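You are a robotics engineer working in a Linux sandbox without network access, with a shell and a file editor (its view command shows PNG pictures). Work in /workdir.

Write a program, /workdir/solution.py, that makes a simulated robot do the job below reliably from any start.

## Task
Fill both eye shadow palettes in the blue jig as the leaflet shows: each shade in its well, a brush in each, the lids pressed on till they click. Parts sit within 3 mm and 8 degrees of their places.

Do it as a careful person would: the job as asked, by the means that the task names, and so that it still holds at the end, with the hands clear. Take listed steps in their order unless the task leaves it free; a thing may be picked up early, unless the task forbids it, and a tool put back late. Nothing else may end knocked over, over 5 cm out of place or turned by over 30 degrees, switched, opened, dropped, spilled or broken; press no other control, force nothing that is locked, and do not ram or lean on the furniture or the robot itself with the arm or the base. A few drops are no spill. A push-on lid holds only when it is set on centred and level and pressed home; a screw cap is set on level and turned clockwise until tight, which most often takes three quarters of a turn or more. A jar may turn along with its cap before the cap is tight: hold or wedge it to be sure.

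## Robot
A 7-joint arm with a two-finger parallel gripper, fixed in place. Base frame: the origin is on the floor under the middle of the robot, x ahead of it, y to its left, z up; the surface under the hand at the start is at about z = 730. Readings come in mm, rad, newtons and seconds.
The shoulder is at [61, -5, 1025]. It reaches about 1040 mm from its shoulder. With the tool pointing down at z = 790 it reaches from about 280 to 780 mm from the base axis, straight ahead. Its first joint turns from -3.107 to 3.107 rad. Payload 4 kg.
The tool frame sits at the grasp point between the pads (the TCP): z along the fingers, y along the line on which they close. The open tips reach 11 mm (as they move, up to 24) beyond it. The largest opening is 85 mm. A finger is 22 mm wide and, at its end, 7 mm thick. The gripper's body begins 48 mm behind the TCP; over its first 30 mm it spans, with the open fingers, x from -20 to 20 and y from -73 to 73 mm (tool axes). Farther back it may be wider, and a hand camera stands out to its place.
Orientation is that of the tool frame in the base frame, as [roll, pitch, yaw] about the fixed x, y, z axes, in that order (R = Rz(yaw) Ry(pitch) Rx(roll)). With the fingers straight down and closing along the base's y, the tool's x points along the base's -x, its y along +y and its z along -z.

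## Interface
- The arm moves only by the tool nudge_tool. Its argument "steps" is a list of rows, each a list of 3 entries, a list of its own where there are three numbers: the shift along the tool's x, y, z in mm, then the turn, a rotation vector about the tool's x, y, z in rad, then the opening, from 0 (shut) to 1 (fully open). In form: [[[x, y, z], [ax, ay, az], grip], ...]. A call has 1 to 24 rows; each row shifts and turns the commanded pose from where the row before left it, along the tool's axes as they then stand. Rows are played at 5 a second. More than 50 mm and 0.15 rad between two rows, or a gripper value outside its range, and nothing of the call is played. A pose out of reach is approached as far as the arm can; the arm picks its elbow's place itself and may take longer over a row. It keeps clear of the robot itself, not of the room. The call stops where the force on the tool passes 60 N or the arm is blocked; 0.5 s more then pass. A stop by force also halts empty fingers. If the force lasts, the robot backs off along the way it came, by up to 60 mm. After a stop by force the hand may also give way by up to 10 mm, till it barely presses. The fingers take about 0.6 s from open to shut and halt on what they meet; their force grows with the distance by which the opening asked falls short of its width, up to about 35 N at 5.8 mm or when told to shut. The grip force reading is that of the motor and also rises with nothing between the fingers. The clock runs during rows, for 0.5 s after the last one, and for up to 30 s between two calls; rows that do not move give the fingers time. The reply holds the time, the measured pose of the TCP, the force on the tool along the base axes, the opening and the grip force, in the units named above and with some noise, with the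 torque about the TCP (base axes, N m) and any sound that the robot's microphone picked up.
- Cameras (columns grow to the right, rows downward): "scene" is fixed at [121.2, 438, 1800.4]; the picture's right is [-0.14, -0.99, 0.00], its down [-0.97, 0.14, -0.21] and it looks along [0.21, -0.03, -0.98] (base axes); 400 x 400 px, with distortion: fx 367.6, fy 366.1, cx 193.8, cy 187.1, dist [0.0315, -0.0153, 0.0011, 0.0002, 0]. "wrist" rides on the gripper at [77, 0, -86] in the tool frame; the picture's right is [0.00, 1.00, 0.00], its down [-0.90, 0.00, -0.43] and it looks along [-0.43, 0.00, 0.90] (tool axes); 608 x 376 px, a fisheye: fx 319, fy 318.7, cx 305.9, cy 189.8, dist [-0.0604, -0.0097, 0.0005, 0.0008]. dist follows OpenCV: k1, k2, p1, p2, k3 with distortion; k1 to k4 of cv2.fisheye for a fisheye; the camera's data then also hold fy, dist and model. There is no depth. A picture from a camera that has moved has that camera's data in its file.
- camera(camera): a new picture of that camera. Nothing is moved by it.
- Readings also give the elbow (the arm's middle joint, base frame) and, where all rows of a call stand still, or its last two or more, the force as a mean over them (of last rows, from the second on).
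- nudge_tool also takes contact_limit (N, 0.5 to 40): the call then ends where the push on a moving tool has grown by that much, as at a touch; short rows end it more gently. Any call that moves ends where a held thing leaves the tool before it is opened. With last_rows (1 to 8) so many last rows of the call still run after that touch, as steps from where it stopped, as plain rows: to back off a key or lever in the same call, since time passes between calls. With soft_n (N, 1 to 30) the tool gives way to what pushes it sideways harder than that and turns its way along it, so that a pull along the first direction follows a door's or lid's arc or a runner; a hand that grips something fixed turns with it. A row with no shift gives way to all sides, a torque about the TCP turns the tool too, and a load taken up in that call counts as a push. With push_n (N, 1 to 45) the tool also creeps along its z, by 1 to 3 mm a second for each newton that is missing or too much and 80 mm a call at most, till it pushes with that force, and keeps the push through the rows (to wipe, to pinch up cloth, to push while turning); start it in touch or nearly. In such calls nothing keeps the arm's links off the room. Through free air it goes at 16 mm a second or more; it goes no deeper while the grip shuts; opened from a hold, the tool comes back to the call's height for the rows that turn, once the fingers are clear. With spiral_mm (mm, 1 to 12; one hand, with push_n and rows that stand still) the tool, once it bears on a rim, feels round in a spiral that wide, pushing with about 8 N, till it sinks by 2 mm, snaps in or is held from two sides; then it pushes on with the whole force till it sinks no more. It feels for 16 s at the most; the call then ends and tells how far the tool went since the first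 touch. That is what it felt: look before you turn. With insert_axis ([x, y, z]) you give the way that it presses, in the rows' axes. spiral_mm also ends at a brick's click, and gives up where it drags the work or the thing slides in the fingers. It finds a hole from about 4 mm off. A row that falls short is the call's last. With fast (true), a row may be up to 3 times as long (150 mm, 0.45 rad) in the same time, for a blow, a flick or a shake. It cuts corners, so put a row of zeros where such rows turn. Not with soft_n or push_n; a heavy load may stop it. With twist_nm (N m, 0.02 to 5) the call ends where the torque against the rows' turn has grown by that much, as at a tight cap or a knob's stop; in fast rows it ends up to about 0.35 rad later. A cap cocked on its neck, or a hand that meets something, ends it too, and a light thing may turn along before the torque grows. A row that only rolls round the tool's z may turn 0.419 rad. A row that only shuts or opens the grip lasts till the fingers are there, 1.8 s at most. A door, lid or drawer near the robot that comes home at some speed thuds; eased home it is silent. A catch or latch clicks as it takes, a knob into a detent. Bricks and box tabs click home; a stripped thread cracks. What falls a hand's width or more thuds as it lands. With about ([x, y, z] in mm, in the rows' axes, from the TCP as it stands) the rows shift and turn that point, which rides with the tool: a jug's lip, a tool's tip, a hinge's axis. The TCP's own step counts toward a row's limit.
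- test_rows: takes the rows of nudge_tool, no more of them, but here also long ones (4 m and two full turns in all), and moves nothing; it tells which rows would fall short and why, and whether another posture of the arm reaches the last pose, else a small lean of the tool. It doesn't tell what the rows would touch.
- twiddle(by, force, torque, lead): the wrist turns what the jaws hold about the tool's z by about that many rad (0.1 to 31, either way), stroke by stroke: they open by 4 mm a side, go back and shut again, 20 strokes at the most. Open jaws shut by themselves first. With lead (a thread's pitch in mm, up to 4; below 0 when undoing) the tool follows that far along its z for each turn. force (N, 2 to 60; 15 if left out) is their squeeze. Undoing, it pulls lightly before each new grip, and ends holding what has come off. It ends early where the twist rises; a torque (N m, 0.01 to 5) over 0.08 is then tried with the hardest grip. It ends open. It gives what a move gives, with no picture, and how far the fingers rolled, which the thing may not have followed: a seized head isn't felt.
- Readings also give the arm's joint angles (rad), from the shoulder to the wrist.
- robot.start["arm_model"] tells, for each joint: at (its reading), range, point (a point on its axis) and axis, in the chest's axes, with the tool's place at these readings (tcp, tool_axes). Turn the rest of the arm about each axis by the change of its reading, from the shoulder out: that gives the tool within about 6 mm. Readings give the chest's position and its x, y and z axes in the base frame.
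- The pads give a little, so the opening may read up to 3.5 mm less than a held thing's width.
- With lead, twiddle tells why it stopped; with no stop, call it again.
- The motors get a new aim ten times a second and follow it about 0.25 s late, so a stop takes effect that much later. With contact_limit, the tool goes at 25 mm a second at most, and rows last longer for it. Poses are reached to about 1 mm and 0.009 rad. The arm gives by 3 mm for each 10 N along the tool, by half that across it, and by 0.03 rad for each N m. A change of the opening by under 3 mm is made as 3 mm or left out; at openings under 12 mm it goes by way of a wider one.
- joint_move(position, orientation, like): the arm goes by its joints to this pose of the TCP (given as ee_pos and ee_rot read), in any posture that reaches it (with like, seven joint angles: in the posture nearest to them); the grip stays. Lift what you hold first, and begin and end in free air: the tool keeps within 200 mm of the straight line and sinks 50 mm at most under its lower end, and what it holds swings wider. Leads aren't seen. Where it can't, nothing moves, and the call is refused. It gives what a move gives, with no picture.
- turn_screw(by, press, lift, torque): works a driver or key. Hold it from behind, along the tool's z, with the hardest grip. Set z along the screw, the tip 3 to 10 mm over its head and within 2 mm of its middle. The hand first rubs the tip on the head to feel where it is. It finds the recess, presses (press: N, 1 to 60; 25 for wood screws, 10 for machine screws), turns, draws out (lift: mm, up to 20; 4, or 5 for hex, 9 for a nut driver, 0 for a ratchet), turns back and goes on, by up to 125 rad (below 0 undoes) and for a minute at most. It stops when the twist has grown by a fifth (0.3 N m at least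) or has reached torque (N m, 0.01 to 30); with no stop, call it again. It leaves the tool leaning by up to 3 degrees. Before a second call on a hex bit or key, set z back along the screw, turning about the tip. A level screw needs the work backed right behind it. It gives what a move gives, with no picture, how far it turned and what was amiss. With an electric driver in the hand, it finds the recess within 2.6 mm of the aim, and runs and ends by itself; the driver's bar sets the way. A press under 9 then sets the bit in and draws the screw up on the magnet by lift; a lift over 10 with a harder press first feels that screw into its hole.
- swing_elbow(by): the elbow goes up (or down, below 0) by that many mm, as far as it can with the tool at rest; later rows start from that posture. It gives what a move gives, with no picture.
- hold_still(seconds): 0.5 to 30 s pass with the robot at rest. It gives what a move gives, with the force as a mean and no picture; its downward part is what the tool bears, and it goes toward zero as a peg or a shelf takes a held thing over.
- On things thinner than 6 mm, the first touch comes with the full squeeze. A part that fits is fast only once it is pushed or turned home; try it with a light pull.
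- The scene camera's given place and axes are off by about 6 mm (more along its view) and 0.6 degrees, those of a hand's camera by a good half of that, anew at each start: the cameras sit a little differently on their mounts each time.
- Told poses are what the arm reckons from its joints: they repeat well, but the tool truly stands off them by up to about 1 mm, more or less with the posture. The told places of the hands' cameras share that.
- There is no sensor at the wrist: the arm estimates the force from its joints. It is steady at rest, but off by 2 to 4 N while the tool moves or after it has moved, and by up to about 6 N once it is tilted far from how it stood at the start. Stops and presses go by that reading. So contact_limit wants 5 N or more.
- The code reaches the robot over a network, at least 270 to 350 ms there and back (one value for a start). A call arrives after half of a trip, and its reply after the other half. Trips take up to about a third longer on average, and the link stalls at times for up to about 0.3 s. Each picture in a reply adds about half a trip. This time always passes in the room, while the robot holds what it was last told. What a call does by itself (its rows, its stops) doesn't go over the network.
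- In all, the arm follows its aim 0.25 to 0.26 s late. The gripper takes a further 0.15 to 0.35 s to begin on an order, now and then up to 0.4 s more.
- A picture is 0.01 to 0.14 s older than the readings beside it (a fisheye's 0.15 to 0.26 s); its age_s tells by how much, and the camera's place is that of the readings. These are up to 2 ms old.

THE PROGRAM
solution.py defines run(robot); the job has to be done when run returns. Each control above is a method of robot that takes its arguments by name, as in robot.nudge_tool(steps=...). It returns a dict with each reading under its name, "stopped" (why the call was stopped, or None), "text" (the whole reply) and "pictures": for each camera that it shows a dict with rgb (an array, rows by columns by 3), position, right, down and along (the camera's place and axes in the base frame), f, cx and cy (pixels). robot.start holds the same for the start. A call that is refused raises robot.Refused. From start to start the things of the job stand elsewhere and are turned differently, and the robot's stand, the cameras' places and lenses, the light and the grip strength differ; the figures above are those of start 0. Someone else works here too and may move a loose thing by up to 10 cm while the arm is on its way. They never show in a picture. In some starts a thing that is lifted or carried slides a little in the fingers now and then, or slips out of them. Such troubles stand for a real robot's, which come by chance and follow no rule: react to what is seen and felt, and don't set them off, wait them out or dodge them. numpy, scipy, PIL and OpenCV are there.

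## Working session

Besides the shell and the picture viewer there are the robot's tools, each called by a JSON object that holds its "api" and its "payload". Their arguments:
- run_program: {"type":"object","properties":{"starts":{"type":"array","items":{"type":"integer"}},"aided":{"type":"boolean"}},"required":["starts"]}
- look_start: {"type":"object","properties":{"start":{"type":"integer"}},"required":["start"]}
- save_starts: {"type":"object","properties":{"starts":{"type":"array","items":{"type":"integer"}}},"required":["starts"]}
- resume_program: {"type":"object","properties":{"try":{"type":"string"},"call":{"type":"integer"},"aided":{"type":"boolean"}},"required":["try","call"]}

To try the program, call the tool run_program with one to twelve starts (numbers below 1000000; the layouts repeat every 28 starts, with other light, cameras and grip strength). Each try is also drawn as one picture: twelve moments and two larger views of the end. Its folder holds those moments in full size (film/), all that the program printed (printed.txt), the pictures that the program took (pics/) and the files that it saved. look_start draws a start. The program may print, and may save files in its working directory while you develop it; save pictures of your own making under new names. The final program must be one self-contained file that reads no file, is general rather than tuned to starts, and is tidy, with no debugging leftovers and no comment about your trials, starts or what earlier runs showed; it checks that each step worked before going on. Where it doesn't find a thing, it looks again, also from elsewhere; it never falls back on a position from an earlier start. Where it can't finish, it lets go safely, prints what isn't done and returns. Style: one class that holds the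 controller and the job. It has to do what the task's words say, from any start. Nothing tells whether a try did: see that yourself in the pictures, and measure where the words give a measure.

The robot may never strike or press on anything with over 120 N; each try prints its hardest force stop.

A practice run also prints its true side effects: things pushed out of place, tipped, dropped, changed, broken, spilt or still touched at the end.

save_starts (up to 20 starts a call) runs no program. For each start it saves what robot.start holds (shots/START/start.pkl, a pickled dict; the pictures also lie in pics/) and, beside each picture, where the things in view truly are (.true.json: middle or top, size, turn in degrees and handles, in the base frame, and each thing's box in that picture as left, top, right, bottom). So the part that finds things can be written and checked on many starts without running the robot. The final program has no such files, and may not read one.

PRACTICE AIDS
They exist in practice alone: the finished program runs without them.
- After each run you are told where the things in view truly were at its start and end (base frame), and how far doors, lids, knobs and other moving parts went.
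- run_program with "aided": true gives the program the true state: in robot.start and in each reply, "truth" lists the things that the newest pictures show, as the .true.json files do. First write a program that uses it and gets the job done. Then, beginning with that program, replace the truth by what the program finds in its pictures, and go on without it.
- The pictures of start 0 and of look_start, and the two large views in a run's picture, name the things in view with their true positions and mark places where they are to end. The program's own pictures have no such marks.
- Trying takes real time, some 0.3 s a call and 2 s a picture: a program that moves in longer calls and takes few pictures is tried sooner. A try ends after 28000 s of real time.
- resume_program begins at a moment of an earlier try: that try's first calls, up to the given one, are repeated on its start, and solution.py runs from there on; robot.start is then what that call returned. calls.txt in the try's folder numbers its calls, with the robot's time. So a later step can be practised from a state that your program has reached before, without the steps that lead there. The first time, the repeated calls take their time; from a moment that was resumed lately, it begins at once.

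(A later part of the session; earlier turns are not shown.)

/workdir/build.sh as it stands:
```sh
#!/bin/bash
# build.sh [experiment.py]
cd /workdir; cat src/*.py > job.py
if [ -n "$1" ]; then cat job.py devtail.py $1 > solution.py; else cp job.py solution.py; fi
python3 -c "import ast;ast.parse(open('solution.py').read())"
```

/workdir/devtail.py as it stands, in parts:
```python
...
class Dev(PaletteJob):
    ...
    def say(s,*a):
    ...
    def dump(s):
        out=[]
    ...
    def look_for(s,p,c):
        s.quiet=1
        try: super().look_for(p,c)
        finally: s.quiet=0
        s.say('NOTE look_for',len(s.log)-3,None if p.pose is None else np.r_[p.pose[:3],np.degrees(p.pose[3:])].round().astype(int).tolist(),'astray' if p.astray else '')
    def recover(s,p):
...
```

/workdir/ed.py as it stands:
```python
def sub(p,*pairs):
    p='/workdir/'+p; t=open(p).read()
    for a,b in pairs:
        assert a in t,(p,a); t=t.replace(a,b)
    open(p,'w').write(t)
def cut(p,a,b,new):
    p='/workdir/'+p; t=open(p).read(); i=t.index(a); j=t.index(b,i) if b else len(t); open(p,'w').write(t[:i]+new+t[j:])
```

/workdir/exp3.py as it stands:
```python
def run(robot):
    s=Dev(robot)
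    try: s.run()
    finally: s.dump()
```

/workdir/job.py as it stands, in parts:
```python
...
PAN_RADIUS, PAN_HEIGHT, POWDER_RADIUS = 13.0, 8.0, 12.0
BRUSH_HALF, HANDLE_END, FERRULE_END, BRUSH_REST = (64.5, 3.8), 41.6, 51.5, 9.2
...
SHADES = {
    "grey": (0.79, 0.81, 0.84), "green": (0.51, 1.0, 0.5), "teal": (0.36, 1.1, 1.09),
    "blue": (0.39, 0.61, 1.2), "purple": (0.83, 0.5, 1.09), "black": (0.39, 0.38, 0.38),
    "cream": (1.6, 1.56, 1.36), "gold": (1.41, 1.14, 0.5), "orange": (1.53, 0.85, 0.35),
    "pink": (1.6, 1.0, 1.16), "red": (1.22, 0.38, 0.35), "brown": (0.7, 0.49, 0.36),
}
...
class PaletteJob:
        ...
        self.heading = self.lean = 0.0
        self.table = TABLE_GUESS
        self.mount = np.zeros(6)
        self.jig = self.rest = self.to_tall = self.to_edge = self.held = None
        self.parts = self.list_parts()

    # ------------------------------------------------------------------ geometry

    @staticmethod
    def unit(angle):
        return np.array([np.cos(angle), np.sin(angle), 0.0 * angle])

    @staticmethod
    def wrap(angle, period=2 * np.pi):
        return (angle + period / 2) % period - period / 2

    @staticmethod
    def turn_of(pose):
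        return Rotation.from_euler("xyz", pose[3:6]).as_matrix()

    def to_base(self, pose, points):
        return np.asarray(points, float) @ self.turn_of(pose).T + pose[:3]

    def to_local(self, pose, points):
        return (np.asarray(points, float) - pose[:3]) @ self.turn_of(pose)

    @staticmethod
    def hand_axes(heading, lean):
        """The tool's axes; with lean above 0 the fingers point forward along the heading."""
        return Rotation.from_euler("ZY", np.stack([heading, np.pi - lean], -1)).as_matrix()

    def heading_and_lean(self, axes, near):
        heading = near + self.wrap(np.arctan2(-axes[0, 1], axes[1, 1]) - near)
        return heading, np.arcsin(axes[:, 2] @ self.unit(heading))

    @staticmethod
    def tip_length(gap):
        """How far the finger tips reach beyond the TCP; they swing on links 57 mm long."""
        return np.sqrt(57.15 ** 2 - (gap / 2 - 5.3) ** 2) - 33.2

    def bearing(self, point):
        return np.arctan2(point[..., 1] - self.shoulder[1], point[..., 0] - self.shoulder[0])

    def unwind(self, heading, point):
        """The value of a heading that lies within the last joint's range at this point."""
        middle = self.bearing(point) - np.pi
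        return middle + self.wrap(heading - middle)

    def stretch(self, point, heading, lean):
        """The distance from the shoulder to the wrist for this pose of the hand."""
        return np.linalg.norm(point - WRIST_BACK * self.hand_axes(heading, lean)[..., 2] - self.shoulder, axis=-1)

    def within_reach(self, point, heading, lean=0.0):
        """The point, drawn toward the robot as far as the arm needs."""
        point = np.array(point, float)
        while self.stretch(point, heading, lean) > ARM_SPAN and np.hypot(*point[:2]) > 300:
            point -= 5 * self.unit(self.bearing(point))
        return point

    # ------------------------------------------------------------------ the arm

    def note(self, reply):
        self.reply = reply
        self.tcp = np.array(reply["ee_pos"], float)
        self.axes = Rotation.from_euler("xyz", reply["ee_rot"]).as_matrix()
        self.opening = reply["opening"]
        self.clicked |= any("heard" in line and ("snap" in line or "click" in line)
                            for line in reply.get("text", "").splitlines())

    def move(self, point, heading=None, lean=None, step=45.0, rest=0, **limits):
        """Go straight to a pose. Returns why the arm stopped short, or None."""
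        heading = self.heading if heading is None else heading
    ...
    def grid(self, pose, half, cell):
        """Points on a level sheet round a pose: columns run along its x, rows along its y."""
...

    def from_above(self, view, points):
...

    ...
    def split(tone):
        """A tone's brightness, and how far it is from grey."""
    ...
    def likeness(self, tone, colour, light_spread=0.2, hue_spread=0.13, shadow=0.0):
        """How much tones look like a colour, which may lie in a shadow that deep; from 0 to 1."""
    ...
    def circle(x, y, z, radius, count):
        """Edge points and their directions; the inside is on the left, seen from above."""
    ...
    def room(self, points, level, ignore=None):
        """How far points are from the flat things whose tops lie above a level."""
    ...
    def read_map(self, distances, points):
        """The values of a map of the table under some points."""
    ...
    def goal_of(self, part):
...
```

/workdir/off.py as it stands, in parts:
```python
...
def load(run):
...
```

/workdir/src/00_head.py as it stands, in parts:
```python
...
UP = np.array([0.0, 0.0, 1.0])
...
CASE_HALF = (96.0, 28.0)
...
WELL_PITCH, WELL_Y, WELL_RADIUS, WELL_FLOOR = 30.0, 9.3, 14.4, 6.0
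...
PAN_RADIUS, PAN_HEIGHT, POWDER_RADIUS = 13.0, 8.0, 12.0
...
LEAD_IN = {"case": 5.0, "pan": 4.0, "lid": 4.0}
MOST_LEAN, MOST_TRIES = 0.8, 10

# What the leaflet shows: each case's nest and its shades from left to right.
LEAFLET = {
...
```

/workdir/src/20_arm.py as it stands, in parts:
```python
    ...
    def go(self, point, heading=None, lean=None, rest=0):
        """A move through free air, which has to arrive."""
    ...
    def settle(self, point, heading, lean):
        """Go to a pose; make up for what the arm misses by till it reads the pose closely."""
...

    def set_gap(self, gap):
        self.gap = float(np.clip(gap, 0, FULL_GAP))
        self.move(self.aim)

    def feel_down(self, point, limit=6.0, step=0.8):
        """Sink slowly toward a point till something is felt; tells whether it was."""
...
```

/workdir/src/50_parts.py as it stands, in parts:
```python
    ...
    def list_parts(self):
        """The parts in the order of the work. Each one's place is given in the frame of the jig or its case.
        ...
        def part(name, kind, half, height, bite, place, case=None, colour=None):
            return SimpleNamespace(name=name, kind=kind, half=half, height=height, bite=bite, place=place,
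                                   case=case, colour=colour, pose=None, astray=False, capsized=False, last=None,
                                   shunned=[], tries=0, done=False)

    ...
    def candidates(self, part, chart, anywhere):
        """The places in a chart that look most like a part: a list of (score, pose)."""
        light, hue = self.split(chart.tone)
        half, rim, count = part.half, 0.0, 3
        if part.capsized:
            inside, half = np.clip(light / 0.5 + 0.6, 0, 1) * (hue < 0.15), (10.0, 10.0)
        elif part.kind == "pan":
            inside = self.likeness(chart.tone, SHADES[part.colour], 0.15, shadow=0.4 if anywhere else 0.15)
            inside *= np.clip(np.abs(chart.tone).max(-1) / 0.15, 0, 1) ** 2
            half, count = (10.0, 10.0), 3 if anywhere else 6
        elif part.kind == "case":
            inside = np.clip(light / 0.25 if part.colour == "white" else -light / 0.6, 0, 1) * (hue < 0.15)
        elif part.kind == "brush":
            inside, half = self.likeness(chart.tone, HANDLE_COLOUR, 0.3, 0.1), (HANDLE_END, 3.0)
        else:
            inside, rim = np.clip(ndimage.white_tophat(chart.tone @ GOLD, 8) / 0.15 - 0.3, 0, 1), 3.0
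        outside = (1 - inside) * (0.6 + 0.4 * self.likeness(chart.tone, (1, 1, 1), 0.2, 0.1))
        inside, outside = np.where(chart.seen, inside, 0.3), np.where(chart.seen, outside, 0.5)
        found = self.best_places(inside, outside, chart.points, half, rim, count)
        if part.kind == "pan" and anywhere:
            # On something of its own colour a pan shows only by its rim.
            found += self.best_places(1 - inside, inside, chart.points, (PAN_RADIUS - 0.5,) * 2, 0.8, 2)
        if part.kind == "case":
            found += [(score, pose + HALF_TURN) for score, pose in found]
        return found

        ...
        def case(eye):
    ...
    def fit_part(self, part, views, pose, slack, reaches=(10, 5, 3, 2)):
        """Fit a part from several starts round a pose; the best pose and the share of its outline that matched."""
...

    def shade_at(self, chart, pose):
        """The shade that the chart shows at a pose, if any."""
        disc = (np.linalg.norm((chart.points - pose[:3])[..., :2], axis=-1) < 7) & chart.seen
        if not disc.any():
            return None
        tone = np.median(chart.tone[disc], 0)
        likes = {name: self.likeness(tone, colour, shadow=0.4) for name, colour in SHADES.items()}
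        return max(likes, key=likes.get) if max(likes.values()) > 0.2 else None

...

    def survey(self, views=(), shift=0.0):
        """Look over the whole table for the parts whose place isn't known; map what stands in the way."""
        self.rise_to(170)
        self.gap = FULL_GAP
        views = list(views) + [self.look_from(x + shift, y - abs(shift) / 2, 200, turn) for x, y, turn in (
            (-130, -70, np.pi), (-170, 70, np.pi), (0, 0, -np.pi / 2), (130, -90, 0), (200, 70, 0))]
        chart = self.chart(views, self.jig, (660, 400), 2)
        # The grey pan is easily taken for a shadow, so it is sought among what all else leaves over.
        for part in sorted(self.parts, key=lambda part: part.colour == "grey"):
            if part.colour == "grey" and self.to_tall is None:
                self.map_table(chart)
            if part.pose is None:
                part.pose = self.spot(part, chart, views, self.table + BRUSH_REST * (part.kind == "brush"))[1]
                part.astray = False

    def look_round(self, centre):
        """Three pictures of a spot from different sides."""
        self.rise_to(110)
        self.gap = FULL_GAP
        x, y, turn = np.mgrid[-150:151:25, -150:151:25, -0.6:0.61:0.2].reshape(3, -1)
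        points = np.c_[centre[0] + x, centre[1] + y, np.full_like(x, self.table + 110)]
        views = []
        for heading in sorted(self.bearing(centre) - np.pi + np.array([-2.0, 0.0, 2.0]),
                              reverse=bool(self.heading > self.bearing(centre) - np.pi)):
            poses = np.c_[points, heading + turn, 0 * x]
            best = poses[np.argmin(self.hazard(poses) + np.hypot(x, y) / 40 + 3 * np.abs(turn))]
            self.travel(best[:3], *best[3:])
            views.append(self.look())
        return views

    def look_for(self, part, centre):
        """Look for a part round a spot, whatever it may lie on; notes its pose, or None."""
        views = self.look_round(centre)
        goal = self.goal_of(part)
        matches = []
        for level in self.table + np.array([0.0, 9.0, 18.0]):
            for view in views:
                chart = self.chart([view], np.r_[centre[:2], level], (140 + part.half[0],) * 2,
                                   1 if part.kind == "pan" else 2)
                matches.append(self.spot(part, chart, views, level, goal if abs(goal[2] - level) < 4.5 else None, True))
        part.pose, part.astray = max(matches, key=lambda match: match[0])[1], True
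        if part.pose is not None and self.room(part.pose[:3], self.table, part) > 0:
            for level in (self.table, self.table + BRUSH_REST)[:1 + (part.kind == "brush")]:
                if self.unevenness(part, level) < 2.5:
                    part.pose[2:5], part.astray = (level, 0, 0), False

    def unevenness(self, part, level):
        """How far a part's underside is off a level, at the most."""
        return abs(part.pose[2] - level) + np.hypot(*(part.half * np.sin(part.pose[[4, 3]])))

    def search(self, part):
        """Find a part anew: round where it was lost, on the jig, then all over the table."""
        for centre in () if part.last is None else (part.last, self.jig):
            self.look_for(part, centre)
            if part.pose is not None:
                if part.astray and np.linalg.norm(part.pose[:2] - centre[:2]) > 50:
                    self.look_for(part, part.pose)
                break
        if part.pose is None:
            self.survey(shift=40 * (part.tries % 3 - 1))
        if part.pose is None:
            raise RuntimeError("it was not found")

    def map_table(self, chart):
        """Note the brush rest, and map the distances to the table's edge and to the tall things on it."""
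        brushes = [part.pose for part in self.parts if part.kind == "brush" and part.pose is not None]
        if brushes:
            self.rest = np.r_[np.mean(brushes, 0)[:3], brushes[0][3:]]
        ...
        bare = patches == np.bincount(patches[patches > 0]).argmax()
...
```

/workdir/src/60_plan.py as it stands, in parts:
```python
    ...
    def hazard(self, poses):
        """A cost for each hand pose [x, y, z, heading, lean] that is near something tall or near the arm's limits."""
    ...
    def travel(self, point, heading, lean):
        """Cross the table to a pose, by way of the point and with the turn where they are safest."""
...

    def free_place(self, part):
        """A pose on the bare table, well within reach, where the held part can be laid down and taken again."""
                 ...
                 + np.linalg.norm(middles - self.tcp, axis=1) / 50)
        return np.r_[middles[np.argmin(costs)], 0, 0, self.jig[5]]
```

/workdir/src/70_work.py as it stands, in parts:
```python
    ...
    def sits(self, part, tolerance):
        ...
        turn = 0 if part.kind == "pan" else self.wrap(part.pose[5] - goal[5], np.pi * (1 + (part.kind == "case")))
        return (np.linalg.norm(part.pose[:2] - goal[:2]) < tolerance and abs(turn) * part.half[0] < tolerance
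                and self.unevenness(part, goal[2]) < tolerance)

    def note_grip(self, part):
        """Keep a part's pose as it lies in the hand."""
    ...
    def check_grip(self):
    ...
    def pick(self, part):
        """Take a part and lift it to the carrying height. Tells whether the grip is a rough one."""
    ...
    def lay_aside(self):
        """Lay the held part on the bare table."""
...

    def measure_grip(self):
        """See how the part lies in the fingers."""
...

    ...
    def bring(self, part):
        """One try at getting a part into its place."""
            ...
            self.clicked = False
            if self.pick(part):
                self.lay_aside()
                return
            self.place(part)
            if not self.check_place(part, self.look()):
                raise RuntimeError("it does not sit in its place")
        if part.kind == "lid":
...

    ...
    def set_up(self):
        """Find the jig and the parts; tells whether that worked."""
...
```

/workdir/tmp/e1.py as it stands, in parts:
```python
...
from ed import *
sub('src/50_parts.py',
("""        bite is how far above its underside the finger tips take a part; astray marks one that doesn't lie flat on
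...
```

View /workdir/tmp/a.png

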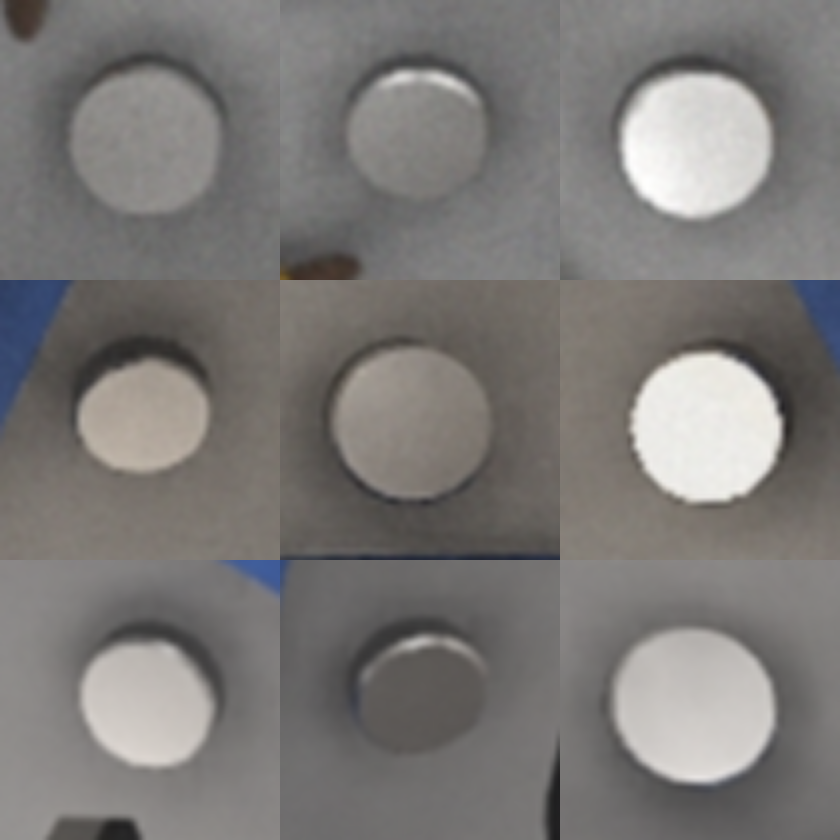

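```bash
cd /workdir && cat > tmp/e2.py <<'E'
import sys; sys.path.insert(0,'/workdir')
from ed import *
cut('src/50_parts.py','    def shade_at(','    def survey(','''    @staticmethod
    def face_tone(chart, pose):
        """The tone that a chart shows in the middle of a pan; None where it isn't seen."""
        disc = (np.linalg.norm((chart.points - pose[:3])[..., :2], axis=-1) < 7) & chart.seen
        return np.median(chart.tone[disc], 0) if disc.any() else None

    def gleams(self, views, pose):
        """Whether a pan's face is much brighter from one side than from another, as bare metal is and powder isn't."""
        tones = [self.face_tone(self.chart([view], pose, (120, 120), 2), pose) for view in views]
        return np.ptp([tone.mean() for tone in tones if tone is not None] or [0]) > 0.3

    def fits_pan(self, pan, chart, pose, share):
        """Whether a match can be this pan: a clear rim, the right shade, and not sunk into what it lies on."""
        tone = self.face_tone(chart, pose)
        rim = self.to_base(pose, self.circle(0, 0, 0, PAN_RADIUS, 12)[0])
        if tone is None or share < pan.least_share or any(
                point[2] < self.table - 4 or self.room(point, point[2] + 5.5, pan) < -2 for point in rim):
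            return False
        if pan.capsized:
            return share > 0.8 and self.split(tone)[1] < 0.15
        likes = {name: self.likeness(tone, colour, shadow=0.4) for name, colour in SHADES.items()}
        return likes[pan.colour] == max(*likes.values(), 0.2)

    def spot(self, part, chart, views, level, near=None, anywhere=False):
        """The best match for a part in a chart, apart from the known parts of its kind: (merit, pose or None).

        The part lies flat at the level; with anywhere, only near that level and maybe askew. near is a pose
        where it is expected.
        """
        pan = part.kind == "pan"
        slack = np.array([5, 5, 0, 0, 0, 0 if pan else 0.06], float)
        if anywhere:
            slack[2:5] = 5, 0 if part.kind == "brush" else 0.3, 0.3 if pan else 0.1
        others = [other.pose[:3] for other in self.parts
                  if other is not part and other.kind == part.kind and other.pose is not None]
        guesses = self.candidates(part, chart, anywhere) + ([] if near is None else [(0.5, near.copy())])
        best, best_merit = None, 0.0
        for score, guess in guesses:
            guess[2] = level
            showing = [view for view in views if self.from_above(view, self.grid(guess, part.half, 9))[1].mean() > 0.5]
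            if score < (0.1 if anywhere else 0.25) or len(showing) <= anywhere or (
                    self.to_tall is not None and self.read_map(self.to_tall, guess[None, :3])[0] < 16):
                continue
            showing.sort(key=lambda view: np.linalg.norm(view.origin - guess[:3]))
            pose, share = self.fit_part(part, showing[:3], guess, slack)
            if (share < 0.4 or pan and not self.fits_pan(part, chart, pose, share)
                    or any(np.linalg.norm(pose[:3] - other) < (7 if pan else 20) for other in others)):
                continue
            merit = share + (0.2 * score if anywhere else score - 0.2 * (self.room(pose[:3], level, part) < 0))
            if near is not None and not anywhere:
                merit -= np.linalg.norm(pose[:2] - near[:2]) / 300
            if merit > best_merit:
                best, best_merit = pose, merit
        return best_merit, best

''')
cut('src/50_parts.py','    def look_for(','    def unevenness(','''    def spot_anywhere(self, part, views, centre):
        """The best match for a part round a spot, whatever it may lie on, or None."""
        goal = self.goal_of(part)
        matches = []
        for level in self.table + np.array([0.0, 9.0, 18.0]):
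            for view in views:
                chart = self.chart([view], np.r_[centre[:2], level], (140 + part.half[0],) * 2,
                                   1 if part.kind == "pan" else 2)
                matches.append(self.spot(part, chart, views, level, goal if abs(goal[2] - level) < 4.5 else None, True))
        return max(matches, key=lambda match: match[0])[1]

    def look_for(self, part, centre):
        """Look for a part round a spot; notes its pose, or None, and how it lies."""
        views = self.look_round(centre)
        part.capsized, part.astray = False, True
        part.pose = self.spot_anywhere(part, views, centre)
        if part.kind == "pan" and (part.pose is None or self.gleams(views, part.pose)):
            part.capsized = True
            pose = self.spot_anywhere(part, views, centre)
            part.pose, part.capsized = (part.pose, False) if pose is None else (pose, True)
        if part.pose is not None and self.room(part.pose[:3], self.table, part) > 0:
            for level in (self.table, self.table + BRUSH_REST)[:1 + (part.kind == "brush")]:
                if self.unevenness(part, level) < 2.5:
                    part.pose[2:5], part.astray = (level, 0, 0), part.capsized

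''')
cut('src/50_parts.py','    def search(','    def map_table(','''    def search(self, part):
        """Find a part anew: round where it was lost, on the jig, then all over the table."""
        for centre in () if part.last is None else (part.last, self.jig):
            self.look_for(part, centre)
            if part.pose is not None and part.astray and np.linalg.norm(part.pose[:2] - centre[:2]) > 50:
                self.look_for(part, part.pose)
            if part.pose is not None:
                return
        part.capsized = part.kind == "pan" and part.last is not None and part.tries % 2 == 1
        self.survey(shift=40 * (part.tries % 3 - 1))
        if part.pose is not None and part.kind == "pan" and part.last is not None:
            self.look_for(part, part.pose)
        if part.pose is None:
            raise RuntimeError("it was not found")

''')
sub('src/50_parts.py',("shunned=[], tries=0, done=False)","shunned=[], tries=0, done=False, least_share=0.4)"))
E
python3 tmp/e2.py && ./build.sh exp3.py && cat > tmp/t17.py <<'E'
import sys; sys.path.insert(0,'/workdir')
from off import *
run=sys.argv[1]; s,V=load(run); only=set(map(int,sys.argv[2:]))
old={p.name:p.pose for p in s.parts}; s.parts=s.list_parts()
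shares={}; fp=s.fit_part
def spy(*a,**k):
    p,sh=fp(*a,**k); shares[tuple(p[:2].round(3))]=sh; return p,sh
s.fit_part=spy
i=0
while i<len(V):
    if not V[i].tag.startswith('look_round'): i+=1; continue
    vs=V[i:i+3]; i+=3
    if only and vs[0].index not in only: continue
    for p in s.parts: p.pose=vs[0].poses[p.name]
    p=[p for p in s.parts if p.name==vs[0].part][0]; s.look_round=lambda c:vs
    if 'PANS' in __import__('os').environ and p.kind!='pan': continue
    c=np.mean([v.tcp for v in vs],0); t0=time.time(); s.look_for(p,c)
    key=p.name.replace(' pan',' eye').replace(' case',' pal') if p.kind in('pan','case') else 'double' if p.kind=='brush' else '?'
    T=[t for v in vs for t in v.truth if t['name'].startswith(key)]; tilt=None; e=None
    if T:
        t=min(T,key=lambda t:np.hypot(*(np.array(t['centre'][:2])-(c if p.pose is None else p.pose)[:2]))); tilt=t['tilt']
        if p.pose is not None: e=(s.to_base(p.pose,[0,0,p.height/2])-t['centre']).round().astype(int).tolist()
    mine=None if p.pose is None else round(np.degrees(np.arccos(s.turn_of(p.pose)[2,2])))
    sh=None if p.pose is None else round(shares.get(tuple(p.pose[:2].round(3)),-1),2)
    gl=None
    if p.pose is not None and p.kind=='pan':
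        tn=[s.face_tone(s.chart([v],p.pose,(120,120),2),p.pose) for v in vs]; gl=round(float(np.ptp([t.mean() for t in tn if t is not None])),2)
    print(vs[0].index,p.name,'true',tilt,'mine',mine,e,sh,'gl',gl,'CAPS' if p.capsized else 'astray' if p.astray else 'flat','%.0fs'%(time.time()-t0),flush=True)
E
(PANS=1 python3 tmp/t17.py 014_start13r > tmp/o1.txt &  PANS=1 python3 tmp/t17.py 014_start2r > tmp/o2.txt; wait); cat tmp/o1.txt tmp/o2.txt
```

```text
33 grey pan true 0 mine 9 [0, 0, 0] 0.83 gl 0.09 astray 8s
40 green pan true 0 mine 1 [-1, 0, 1] 1.0 gl 0.13 astray 3s
47 teal pan true 0 mine 0 [-1, 1, 0] 1.0 gl 0.07 flat 2s
54 blue pan true 0 mine 0 [0, 0, 0] 1.0 gl 0.06 flat 4s
61 purple pan true 0 mine 1 [-1, -1, 0] 1.0 gl 0.09 astray 3s
64 purple pan true 0 mine 1 [0, 0, 0] 1.0 gl 0.07 astray 3s
71 black pan true 16 mine 17 [-1, 0, 1] 1.0 gl 0.05 astray 6s
78 cream pan true 18 mine 17 [-1, 0, 1] 0.99 gl 0.04 astray 6s
81 cream pan true 18 mine 18 [-2, 0, 1] 1.0 gl 0.06 astray 5s
112 gold pan true 0 mine 0 [-1, 0, 0] 1.0 gl 0.05 astray 3s
115 gold pan true 0 mine 0 [-1, 0, 0] 1.0 gl 0.04 astray 4s
122 orange pan true 11 mine 10 [0, 1, 0] 1.0 gl 0.05 astray 4s
125 orange pan true 11 mine 9 [0, 0, 1] 1.0 gl 0.13 astray 4s
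132 pink pan true 0 mine 0 [-1, 0, 1] 1.0 gl 0.05 astray 4s
135 pink pan true 0 mine 1 [0, 0, 0] 1.0 gl 0.18 astray 4s
142 red pan true 0 mine 0 [0, 0, 0] 1.0 gl 0.09 astray 4s
149 brown pan true 180 mine 0 [-1, 1, 0] 1.0 gl 0.53 CAPS 6s
152 brown pan true 180 mine 0 [-1, 0, 0] 0.99 gl 0.4 CAPS 8s
33 grey pan true 0 mine 7 [1, 0, 1] 0.83 gl 0.13 astray 8s
36 grey pan true 0 mine 4 [0, 0, 1] 0.98 gl 0.13 astray 7s
43 green pan true 180 mine None None None gl None astray 8s
46 green pan true 180 mine None None None gl None astray 9s
138 teal pan true 0 mine 1 [0, 0, 1] 1.0 gl 0.06 astray 3s
141 teal pan true 0 mine 1 [0, 0, 1] 1.0 gl 0.04 astray 3s
148 blue pan true 0 mine 1 [0, 0, 1] 1.0 gl 0.04 astray 5s
151 blue pan true 0 mine 1 [0, 0, 1] 1.0 gl 0.03 astray 4s
158 purple pan true 19 mine 20 [-1, 0, 1] 1.0 gl 0.12 astray 2s
161 purple pan true 19 mine 20 [0, 0, 1] 1.0 gl 0.07 astray 3s
165 purple pan true 29 mine 29 [0, 0, 1] 1.0 gl 0.1 astray 3s
169 purple pan true 29 mine 29 [0, 0, 1] 0.98 gl 0.1 astray 3s
193 black pan true 0 mine None None None gl None astray 12s
200 cream pan true 18 mine 17 [-1, 1, 2] 1.0 gl 0.09 astray 5s
203 cream pan true 18 mine 33 [-152, 26, 17] 0.42 gl 0.12 astray 6s
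243 gold pan true 0 mine 0 [-46, 91, 1] 1.0 gl 0.31 CAPS 8s
247 gold pan true 20 mine 20 [0, 0, 1] 1.0 gl 0.09 astray 3s
254 orange pan true 0 mine 1 [0, 0, 1] 1.0 gl 0.13 astray 3s
257 orange pan true 0 mine 1 [0, 0, 1] 1.0 gl 0.03 astray 3s
264 pink pan true 0 mine 0 [0, 0, 1] 1.0 gl 0.08 flat 3s
271 red pan true 26 mine 27 [0, 0, 1] 1.0 gl 0.07 astray 3s
274 red pan true 26 mine 26 [0, 0, 1] 1.0 gl 0.04 astray 3s
370 brown pan true 40 mine 40 [0, 0, 1] 0.95 gl 0.11 astray 4s
373 brown pan true 40 mine 0 [191, -68, -12] 0.97 gl 0.19 CAPS 10s
```

```bash
cd /workdir && (python3 tmp/t17.py 016_start40 34 37 45 48 56 > tmp/o1.txt & python3 tmp/t17.py 016_start40 78 81 99 102 111 > tmp/o2.txt; wait); cat tmp/o1.txt tmp/o2.txt
```

```text
34 black pan true 180 mine 0 [0, 0, 1] 1.0 gl 0.47 CAPS 13s
37 black pan true 180 mine None None None gl None astray 14s
45 black pan true 180 mine 8 [0, 0, 0] 0.98 gl 0.47 CAPS 12s
48 black pan true 180 mine None None None gl None astray 14s
56 black pan true 180 mine 0 [0, 0, 1] 0.97 gl 0.48 CAPS 13s
78 black pan true 180 mine 0 [0, 0, 1] 0.99 gl 0.51 CAPS 14s
81 black pan true 180 mine None None None gl None astray 16s
99 black pan true 180 mine 41 [27, 191, 23] 0.41 gl 0.22 astray 7s
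102 black pan true 180 mine 4 [112, 143, 16] 0.45 gl 0.54 astray 13s
111 black pan true 180 mine 4 [107, 153, 31] 0.42 gl 0.54 astray 15s
```

```bash
cd /workdir && cat > tmp/e3.py <<'E'
import sys; sys.path.insert(0,'/workdir')
from ed import *
sub('src/50_parts.py',(", least_share=0.4)",")"),
('''    def fits_pan(self, pan, chart, pose, share):
        """Whether a match can be this pan: a clear rim, the right shade, and not sunk into what it lies on."""''',
'''    def can_be(self, pan, chart, pose):
        """Whether a match can be this pan: it has the right shade and isn't sunk into what it lies on."""'''),
('''        if tone is None or share < pan.least_share or any(
                point[2] < self.table - 4 or self.room(point, point[2] + 5.5, pan) < -2 for point in rim):''',
'''        if tone is None or any(point[2] < self.table - 4 or self.room(point, point[2] + 6, pan) < -2 for point in rim):'''),
("return share > 0.8 and self.split(tone)[1] < 0.15","return self.split(tone)[1] < 0.15"),
("        best, best_merit = None, 0.0\n        for score, guess in guesses:","        least_share = 0.75 if pan and anywhere else 0.6 if pan and near is not None else 0.4\n        best, best_merit = None, 0.0\n        for score, guess in guesses:"),
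("if (share < 0.4 or pan and not self.fits_pan(part, chart, pose, share)","if (share < least_share or pan and not self.can_be(part, chart, pose)"),
)
E
python3 tmp/e3.py && ./build.sh exp3.py && cat > tmp/t22.py <<'E'
import sys; sys.path.insert(0,'/workdir')
from off import *
run=sys.argv[1]; s,V=load(run); s.parts=s.list_parts()
for i in map(int,sys.argv[2:]):
    vs=[v for v in V if i<=v.index<i+3]
    for p in s.parts: p.pose=vs[0].poses[p.name]
    p=[p for p in s.parts if p.name==vs[0].part][0]; s.look_round=lambda c:vs
    T=[t for v in vs for t in v.truth if t['name'].startswith(p.colour+' eye')][0]; c=np.array(T['centre']); print(i,p.name,c,T['tilt'],s.to_local(s.jig,c),'to_tall',s.read_map(s.to_tall,c[None]))
    fp=type(s).fit_part; cb=type(s).can_be
    def spy(part,views,g,*a,**k):
        q,sh=fp(s,part,views,g,*a,**k)
        if np.hypot(*(q-np.r_[c,0,0,0])[:2])<12: print('  fit',part.capsized,len(views),g[:3]-c,q[:3]-c,np.degrees(q[3:5]),round(sh,2))
        return q,sh
    def spy2(part,ch,q):
        r=cb(s,part,ch,q)
        if np.hypot(*(q[:2]-c[:2]))<12: print('     can',r,np.exp(s.face_tone(ch,q)))
        return r
    s.fit_part=spy; s.can_be=spy2
    s.look_for(p,np.mean([v.tcp for v in vs],0)); print(p.pose,p.capsized)
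E
python3 tmp/t22.py 014_start2r 43 193
```

```text
43 green pan [416. 413. 734.] 180 [147.45  11.36   3.1 ] to_tall [197.1]
  fit True 3 [ 0.02  1.63 -3.1 ] [-0.23  0.95 -2.28] [-0.28  0.75] 0.94
     can False [1.44 1.42 1.4 ]
  fit True 3 [ 1.44  5.87 -3.1 ] [-0.23  0.98 -2.26] [-0.24  0.85] 0.94
     can False [0.83 0.81 0.79]
  fit True 3 [ 0.02  1.63 -3.1 ] [-0.23  0.95 -2.28] [-0.28  0.75] 0.94
     can False [1.53 1.53 1.52]
  fit True 3 [-4.22  5.87  5.9 ] [-0.27  1.04 -2.17] [-0.38  1.03] 0.94
     can False [1.48 1.46 1.44]
  fit True 3 [ 2.15 10.82  5.9 ] [-0.25  1.08 -2.14] [-0.18  1.  ] 0.91
     can False [0.82 0.8  0.78]
  fit True 3 [1.44 3.04 5.9 ] [-0.24  1.   -2.2 ] [-0.33  0.81] 0.94
     can False [1.53 1.54 1.52]
  fit True 3 [1.44 1.63 5.9 ] [-0.24  0.99 -2.2 ] [-0.35  0.78] 0.94
     can False [1.53 1.54 1.52]
  fit True 3 [-8.46 10.12 14.9 ] [-0.71  3.53  0.36] [1.89 5.55] 0.62
  fit True 3 [ 2.86 17.18 14.9 ] [0.3  3.59 0.45] [5.8  3.61] 0.66
  fit True 3 [ 2.14  3.75 14.9 ] [ 0.02  0.77 -2.23] [-0.01 -1.58] 0.94
     can False [1.53 1.54 1.52]
  fit True 3 [ 2.85  3.04 14.9 ] [-0.22  1.03 -2.16] [-0.12  0.68] 0.93
     can False [1.54 1.54 1.53]
None False
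193 black pan [257. 620. 740.] 0 [-111.37   45.17    9.1 ] to_tall [154.83]
  fit False 3 [ 2.95  1.08 -9.1 ] [-0.49  0.13 -2.75] [-0.35 -0.24] 1.0
     can True [0.38 0.37 0.37]
  fit False 3 [-2.   -2.46 -9.1 ] [-0.5   0.12 -2.75] [-0.42 -0.22] 1.0
     can True [0.4  0.39 0.39]
  fit False 3 [-2.71  2.49 -9.1 ] [-0.5   0.13 -2.75] [-0.38 -0.18] 1.0
     can True [0.38 0.38 0.38]
  fit False 3 [-2.71  1.08 -0.1 ] [-0.5   0.13 -2.73] [-0.4  -0.19] 1.0
     can True [0.38 0.38 0.38]
  fit False 3 [-2.    0.37 -0.1 ] [-0.5   0.12 -2.73] [-0.4 -0.2] 1.0
     can True [0.38 0.38 0.38]
  fit False 3 [-2.    1.78 -0.1 ] [-0.5   0.13 -2.73] [-0.39 -0.18] 1.0
     can True [0.39 0.38 0.38]
  fit False 3 [-0.59  1.78 -0.1 ] [-0.5   0.13 -2.73] [-0.37 -0.2 ] 1.0
     can True [0.39 0.38 0.38]
  fit False 3 [ 0.12  1.08 -0.1 ] [-0.5   0.13 -2.73] [-0.37 -0.21] 1.0
     can True [0.38 0.37 0.37]
  fit False 3 [ 0.12 -0.34 -0.1 ] [-0.5   0.12 -2.73] [-0.38 -0.22] 1.0
     can True [0.38 0.37 0.37]
  fit False 3 [-6.95  1.08  8.9 ] [-0.51  0.13 -2.72] [-0.43 -0.15] 1.0
     can True [0.39 0.38 0.38]
  fit False 3 [-4.83  0.37  8.9 ] [-0.51  0.13 -2.71] [-0.43 -0.17] 1.0
     can True [0.39 0.38 0.38]
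  fit False 3 [-1.29  6.73  8.9 ] [-0.5   0.14 -2.71] [-0.35 -0.14] 1.0
     can True [0.38 0.37 0.37]
  fit False 3 [-1.29  5.32  8.9 ] [-0.5   0.14 -2.71] [-0.36 -0.15] 1.0
     can True [0.38 0.37 0.37]
  fit False 3 [ 1.53 -0.34  8.9 ] [-0.49  0.12 -2.71] [-0.38 -0.24] 1.0
     can True [0.36 0.36 0.36]
  fit False 3 [ 2.24 -1.05  8.9 ] [-0.49  0.12 -2.72] [-0.34 -0.28] 1.0
     can True [0.36 0.36 0.36]
[256.5  620.13 737.25  -0.01  -0.    -0.79] False
```

```bash
cd /workdir && cat > tmp/e4.py <<'E'
import sys; sys.path.insert(0,'/workdir')
from ed import *
sub('src/50_parts.py',
('''        """Whether a match can be this pan: it has the right shade and isn't sunk into what it lies on."""''',
'''        """Whether a match can be this pan: it has the right shade and isn't sunk into the table or a case."""'''),
('''        if tone is None or any(point[2] < self.table - 4 or self.room(point, point[2] + 6, pan) < -2 for point in rim):
''','''        cases = [part.pose for part in self.parts if part.kind == "case" and part.pose is not None]
        if tone is None or rim[:, 2].min() < self.table - 4 or any(
                (np.abs(self.to_local(case, rim)) < [*CASE_HALF, WELL_FLOOR - 2]).all(1).any() for case in cases):
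'''))
sub('src/00_head.py',("MOST_LEAN, MOST_TRIES = 0.8, 10\n","MOST_LEAN, MOST_TRIES = 0.8, 10\nQUARTER_TURN = (0.4, -1.15)\n"))
sub('src/60_plan.py',
('''    def free_place(self, part):''','''    def leaning_room(self, middles):
        """For pans at some places: the best headings for turning them over, and what those cost."""
        headings = self.bearing(middles) - np.pi + np.array([-1.8, -1.5, -1.2, 1.2, 1.5, 1.8])[:, None]
        costs = [np.maximum(30 - self.room(middles + 40 * self.unit(row).T, self.table + 9), 0) ** 2 / 10
                 + sum(self.hazard(np.c_[middles - back * self.hand_axes(row, 0 * row + lean)[..., 2], row, 0 * row + lean])
                       for lean, back in zip(QUARTER_TURN, (20, 90))) for row in headings]
        return np.choose(np.argmin(costs, 0), headings), np.min(costs, 0)

    def free_place(self, part):'''),
('''        return np.r_[middles[np.argmin(costs)], 0, 0, self.jig[5]]''','''        if part.capsized:
            costs += self.leaning_room(middles)[1]
        return np.r_[middles[np.argmin(costs)], 0, 0, self.jig[5]]'''))
sub('src/20_arm.py',
('''    def set_gap(self, gap):''','''    def lean_about(self, pivot, lean):
        """Lean the hand over, turning it about a point."""
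        offset = (pivot - self.aim) @ self.aim_axes
        for angle in np.linspace(self.lean, lean, 5)[1:]:
            self.go(pivot - self.hand_axes(self.heading, angle) @ offset, lean=angle)

    def set_gap(self, gap):'''))
sub('src/70_work.py',
('''        return (np.linalg.norm(part.pose[:2] - goal[:2]) < tolerance and abs(turn) * part.half[0] < tolerance
                and self.unevenness(part, goal[2]) < tolerance)''','''        return (np.linalg.norm(part.pose[:2] - goal[:2]) < tolerance and abs(turn) * part.half[0] < tolerance
                and self.unevenness(part, goal[2]) < tolerance and not part.capsized)'''),
('''    def measure_grip(self):''','''    def turn_over(self, pan):
        """Give a pan two quarter turns; in between it stands on its edge between the open fingers."""
        spot = pan.pose[:3].copy()
        heading = self.leaning_room(spot[None])[0][0]
        first, last = QUARTER_TURN
        width = 2 * PAN_RADIUS
        point = spot + 2 * self.unit(heading) + 5 * UP - self.tip_length(width) * self.hand_axes(heading, first)[:, 2]
        self.gap = width + 10
        self.travel(point + 30 * UP, heading, first)
        for middle in (PAN_HEIGHT / 2, PAN_RADIUS):
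            self.settle(point + 8 * UP, heading, first)
            self.feel_down(point - 4 * UP)
            self.go(self.aim + 1.5 * UP)
            self.set_gap(width - 12)
            self.note_grip(pan)
            self.check_grip()
            self.go(self.aim + 18 * UP)
            self.lean_about(spot + (middle + 18) * UP, last)
            self.check_grip()
            self.feel_down(self.aim - 24 * UP)
            self.held = None
            self.set_gap(width + 6)
            self.go(self.aim + 3 * UP)
            self.lean_about(self.aim + self.tip_length(width) * self.aim_axes[:, 2], first)
        pan.pose, pan.last = None, spot

    def measure_grip(self):'''),
('''            if self.pick(part):
                self.lay_aside()
                return
''','''            if self.pick(part):
                self.lay_aside()
                if part.capsized:
                    self.turn_over(part)
                return
'''))
sub('devtail.py',("'astray' if p.astray else '')","'CAPS' if p.capsized else 'astray' if p.astray else '')"))
E
python3 tmp/e4.py && cat > exp6.py <<'E'
def run(robot):
    s=Dev(robot)
    try:
        s.set_up()
        P={p.name:p for p in s.parts}
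        for n in ('grey pan','cream pan','black pan'):
            p=P[n]; s.cur=n; s.say('BRING flip',n)
            s.pick(p); p.capsized=True; s.lay_aside(); s.turn_over(p)
            s.search(p)
            T=[t for v in s.log[-3:] for t in v.truth if t['name'].startswith(p.colour+' eye')][0]; s.say('NOTE true',T['centre'],T['tilt'])
            if p.capsized:
                s.bring(p); s.search(p)
                T=[t for v in s.log[-3:] for t in v.truth if t['name'].startswith(p.colour+' eye')][0]; s.say('NOTE true',T['centre'],T['tilt'])
    except RuntimeError as e: s.say('FAIL',e)
    finally: s.dump()
E
./build.sh exp6.py
```

```text
(no output)
```

{"api": "run_program", "payload": {"starts": [40], "aided": true}}

```text
start 40: the program ran to its end; ended at 245 s after 123 calls; force stops 0; side effects: none; picture: runs/017_start40/film.png
truly, at the start (base frame, mm): white palette case middle [191.0, 382.0, 735.0], turned 152.0 degrees; cream eye shadow middle [668.0, 380.0, 734.0], turned 79.0 degrees; gold eye shadow middle [559.0, -38.0, 734.0], turned -146.0 degrees; orange eye shadow middle [773.0, 52.0, 734.0], turned 46.0 degrees; pink eye shadow middle [707.0, 130.0, 734.0], turned 21.0 degrees; red eye shadow middle [551.0, 256.0, 734.0], turned -139.0 degrees; brown eye shadow middle [580.0, 186.0, 734.0], turned -115.0 degrees; double-ended brush middle [322.0, 222.0, 743.0], turned -38.0 degrees; black palette case middle [199.0, 531.0, 735.0], turned -45.0 degrees; grey eye shadow middle [637.0, 307.0, 734.0], turned -90.0 degrees; green eye shadow middle [579.0, 45.0, 734.0], turned 68.0 degrees; teal eye shadow middle [522.0, 216.0, 734.0], turned 172.0 degrees; blue eye shadow middle [676.0, 16.0, 734.0], turned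 -53.0 degrees; purple eye shadow middle [682.0, 256.0, 734.0], turned 121.0 degrees; black eye shadow middle [391.0, 151.0, 734.0], turned -108.0 degrees; double-ended brush middle [347.0, 254.0, 743.0], turned -38.0 degrees
truly, at the end (base frame, mm): white palette case middle [191.0, 382.0, 735.0], turned 152.0 degrees; cream eye shadow middle [668.0, 380.0, 734.0], turned 79.0 degrees; gold eye shadow middle [559.0, -38.0, 734.0], turned -146.0 degrees; orange eye shadow middle [773.0, 52.0, 734.0], turned 46.0 degrees; pink eye shadow middle [707.0, 130.0, 734.0], turned 21.0 degrees; red eye shadow middle [551.0, 256.0, 734.0], turned -139.0 degrees; brown eye shadow middle [580.0, 186.0, 734.0], turned -115.0 degrees; double-ended brush middle [322.0, 222.0, 743.0], turned -38.0 degrees; black palette case middle [199.0, 531.0, 735.0], turned -45.0 degrees; grey eye shadow middle [626.0, 315.0, 734.0], turned 107.0 degrees; green eye shadow middle [579.0, 45.0, 734.0], turned 68.0 degrees; teal eye shadow middle [522.0, 216.0, 734.0], turned 172.0 degrees; blue eye shadow middle [676.0, 16.0, 734.0], turned -53.0 degrees; purple eye shadow middle [682.0, 256.0, 734.0], turned 121.0 degrees; black eye shadow middle [391.0, 151.0, 734.0], turned -108.0 degrees; double-ended brush middle [347.0, 254.0, 743.0], turned -38.0 degrees
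```

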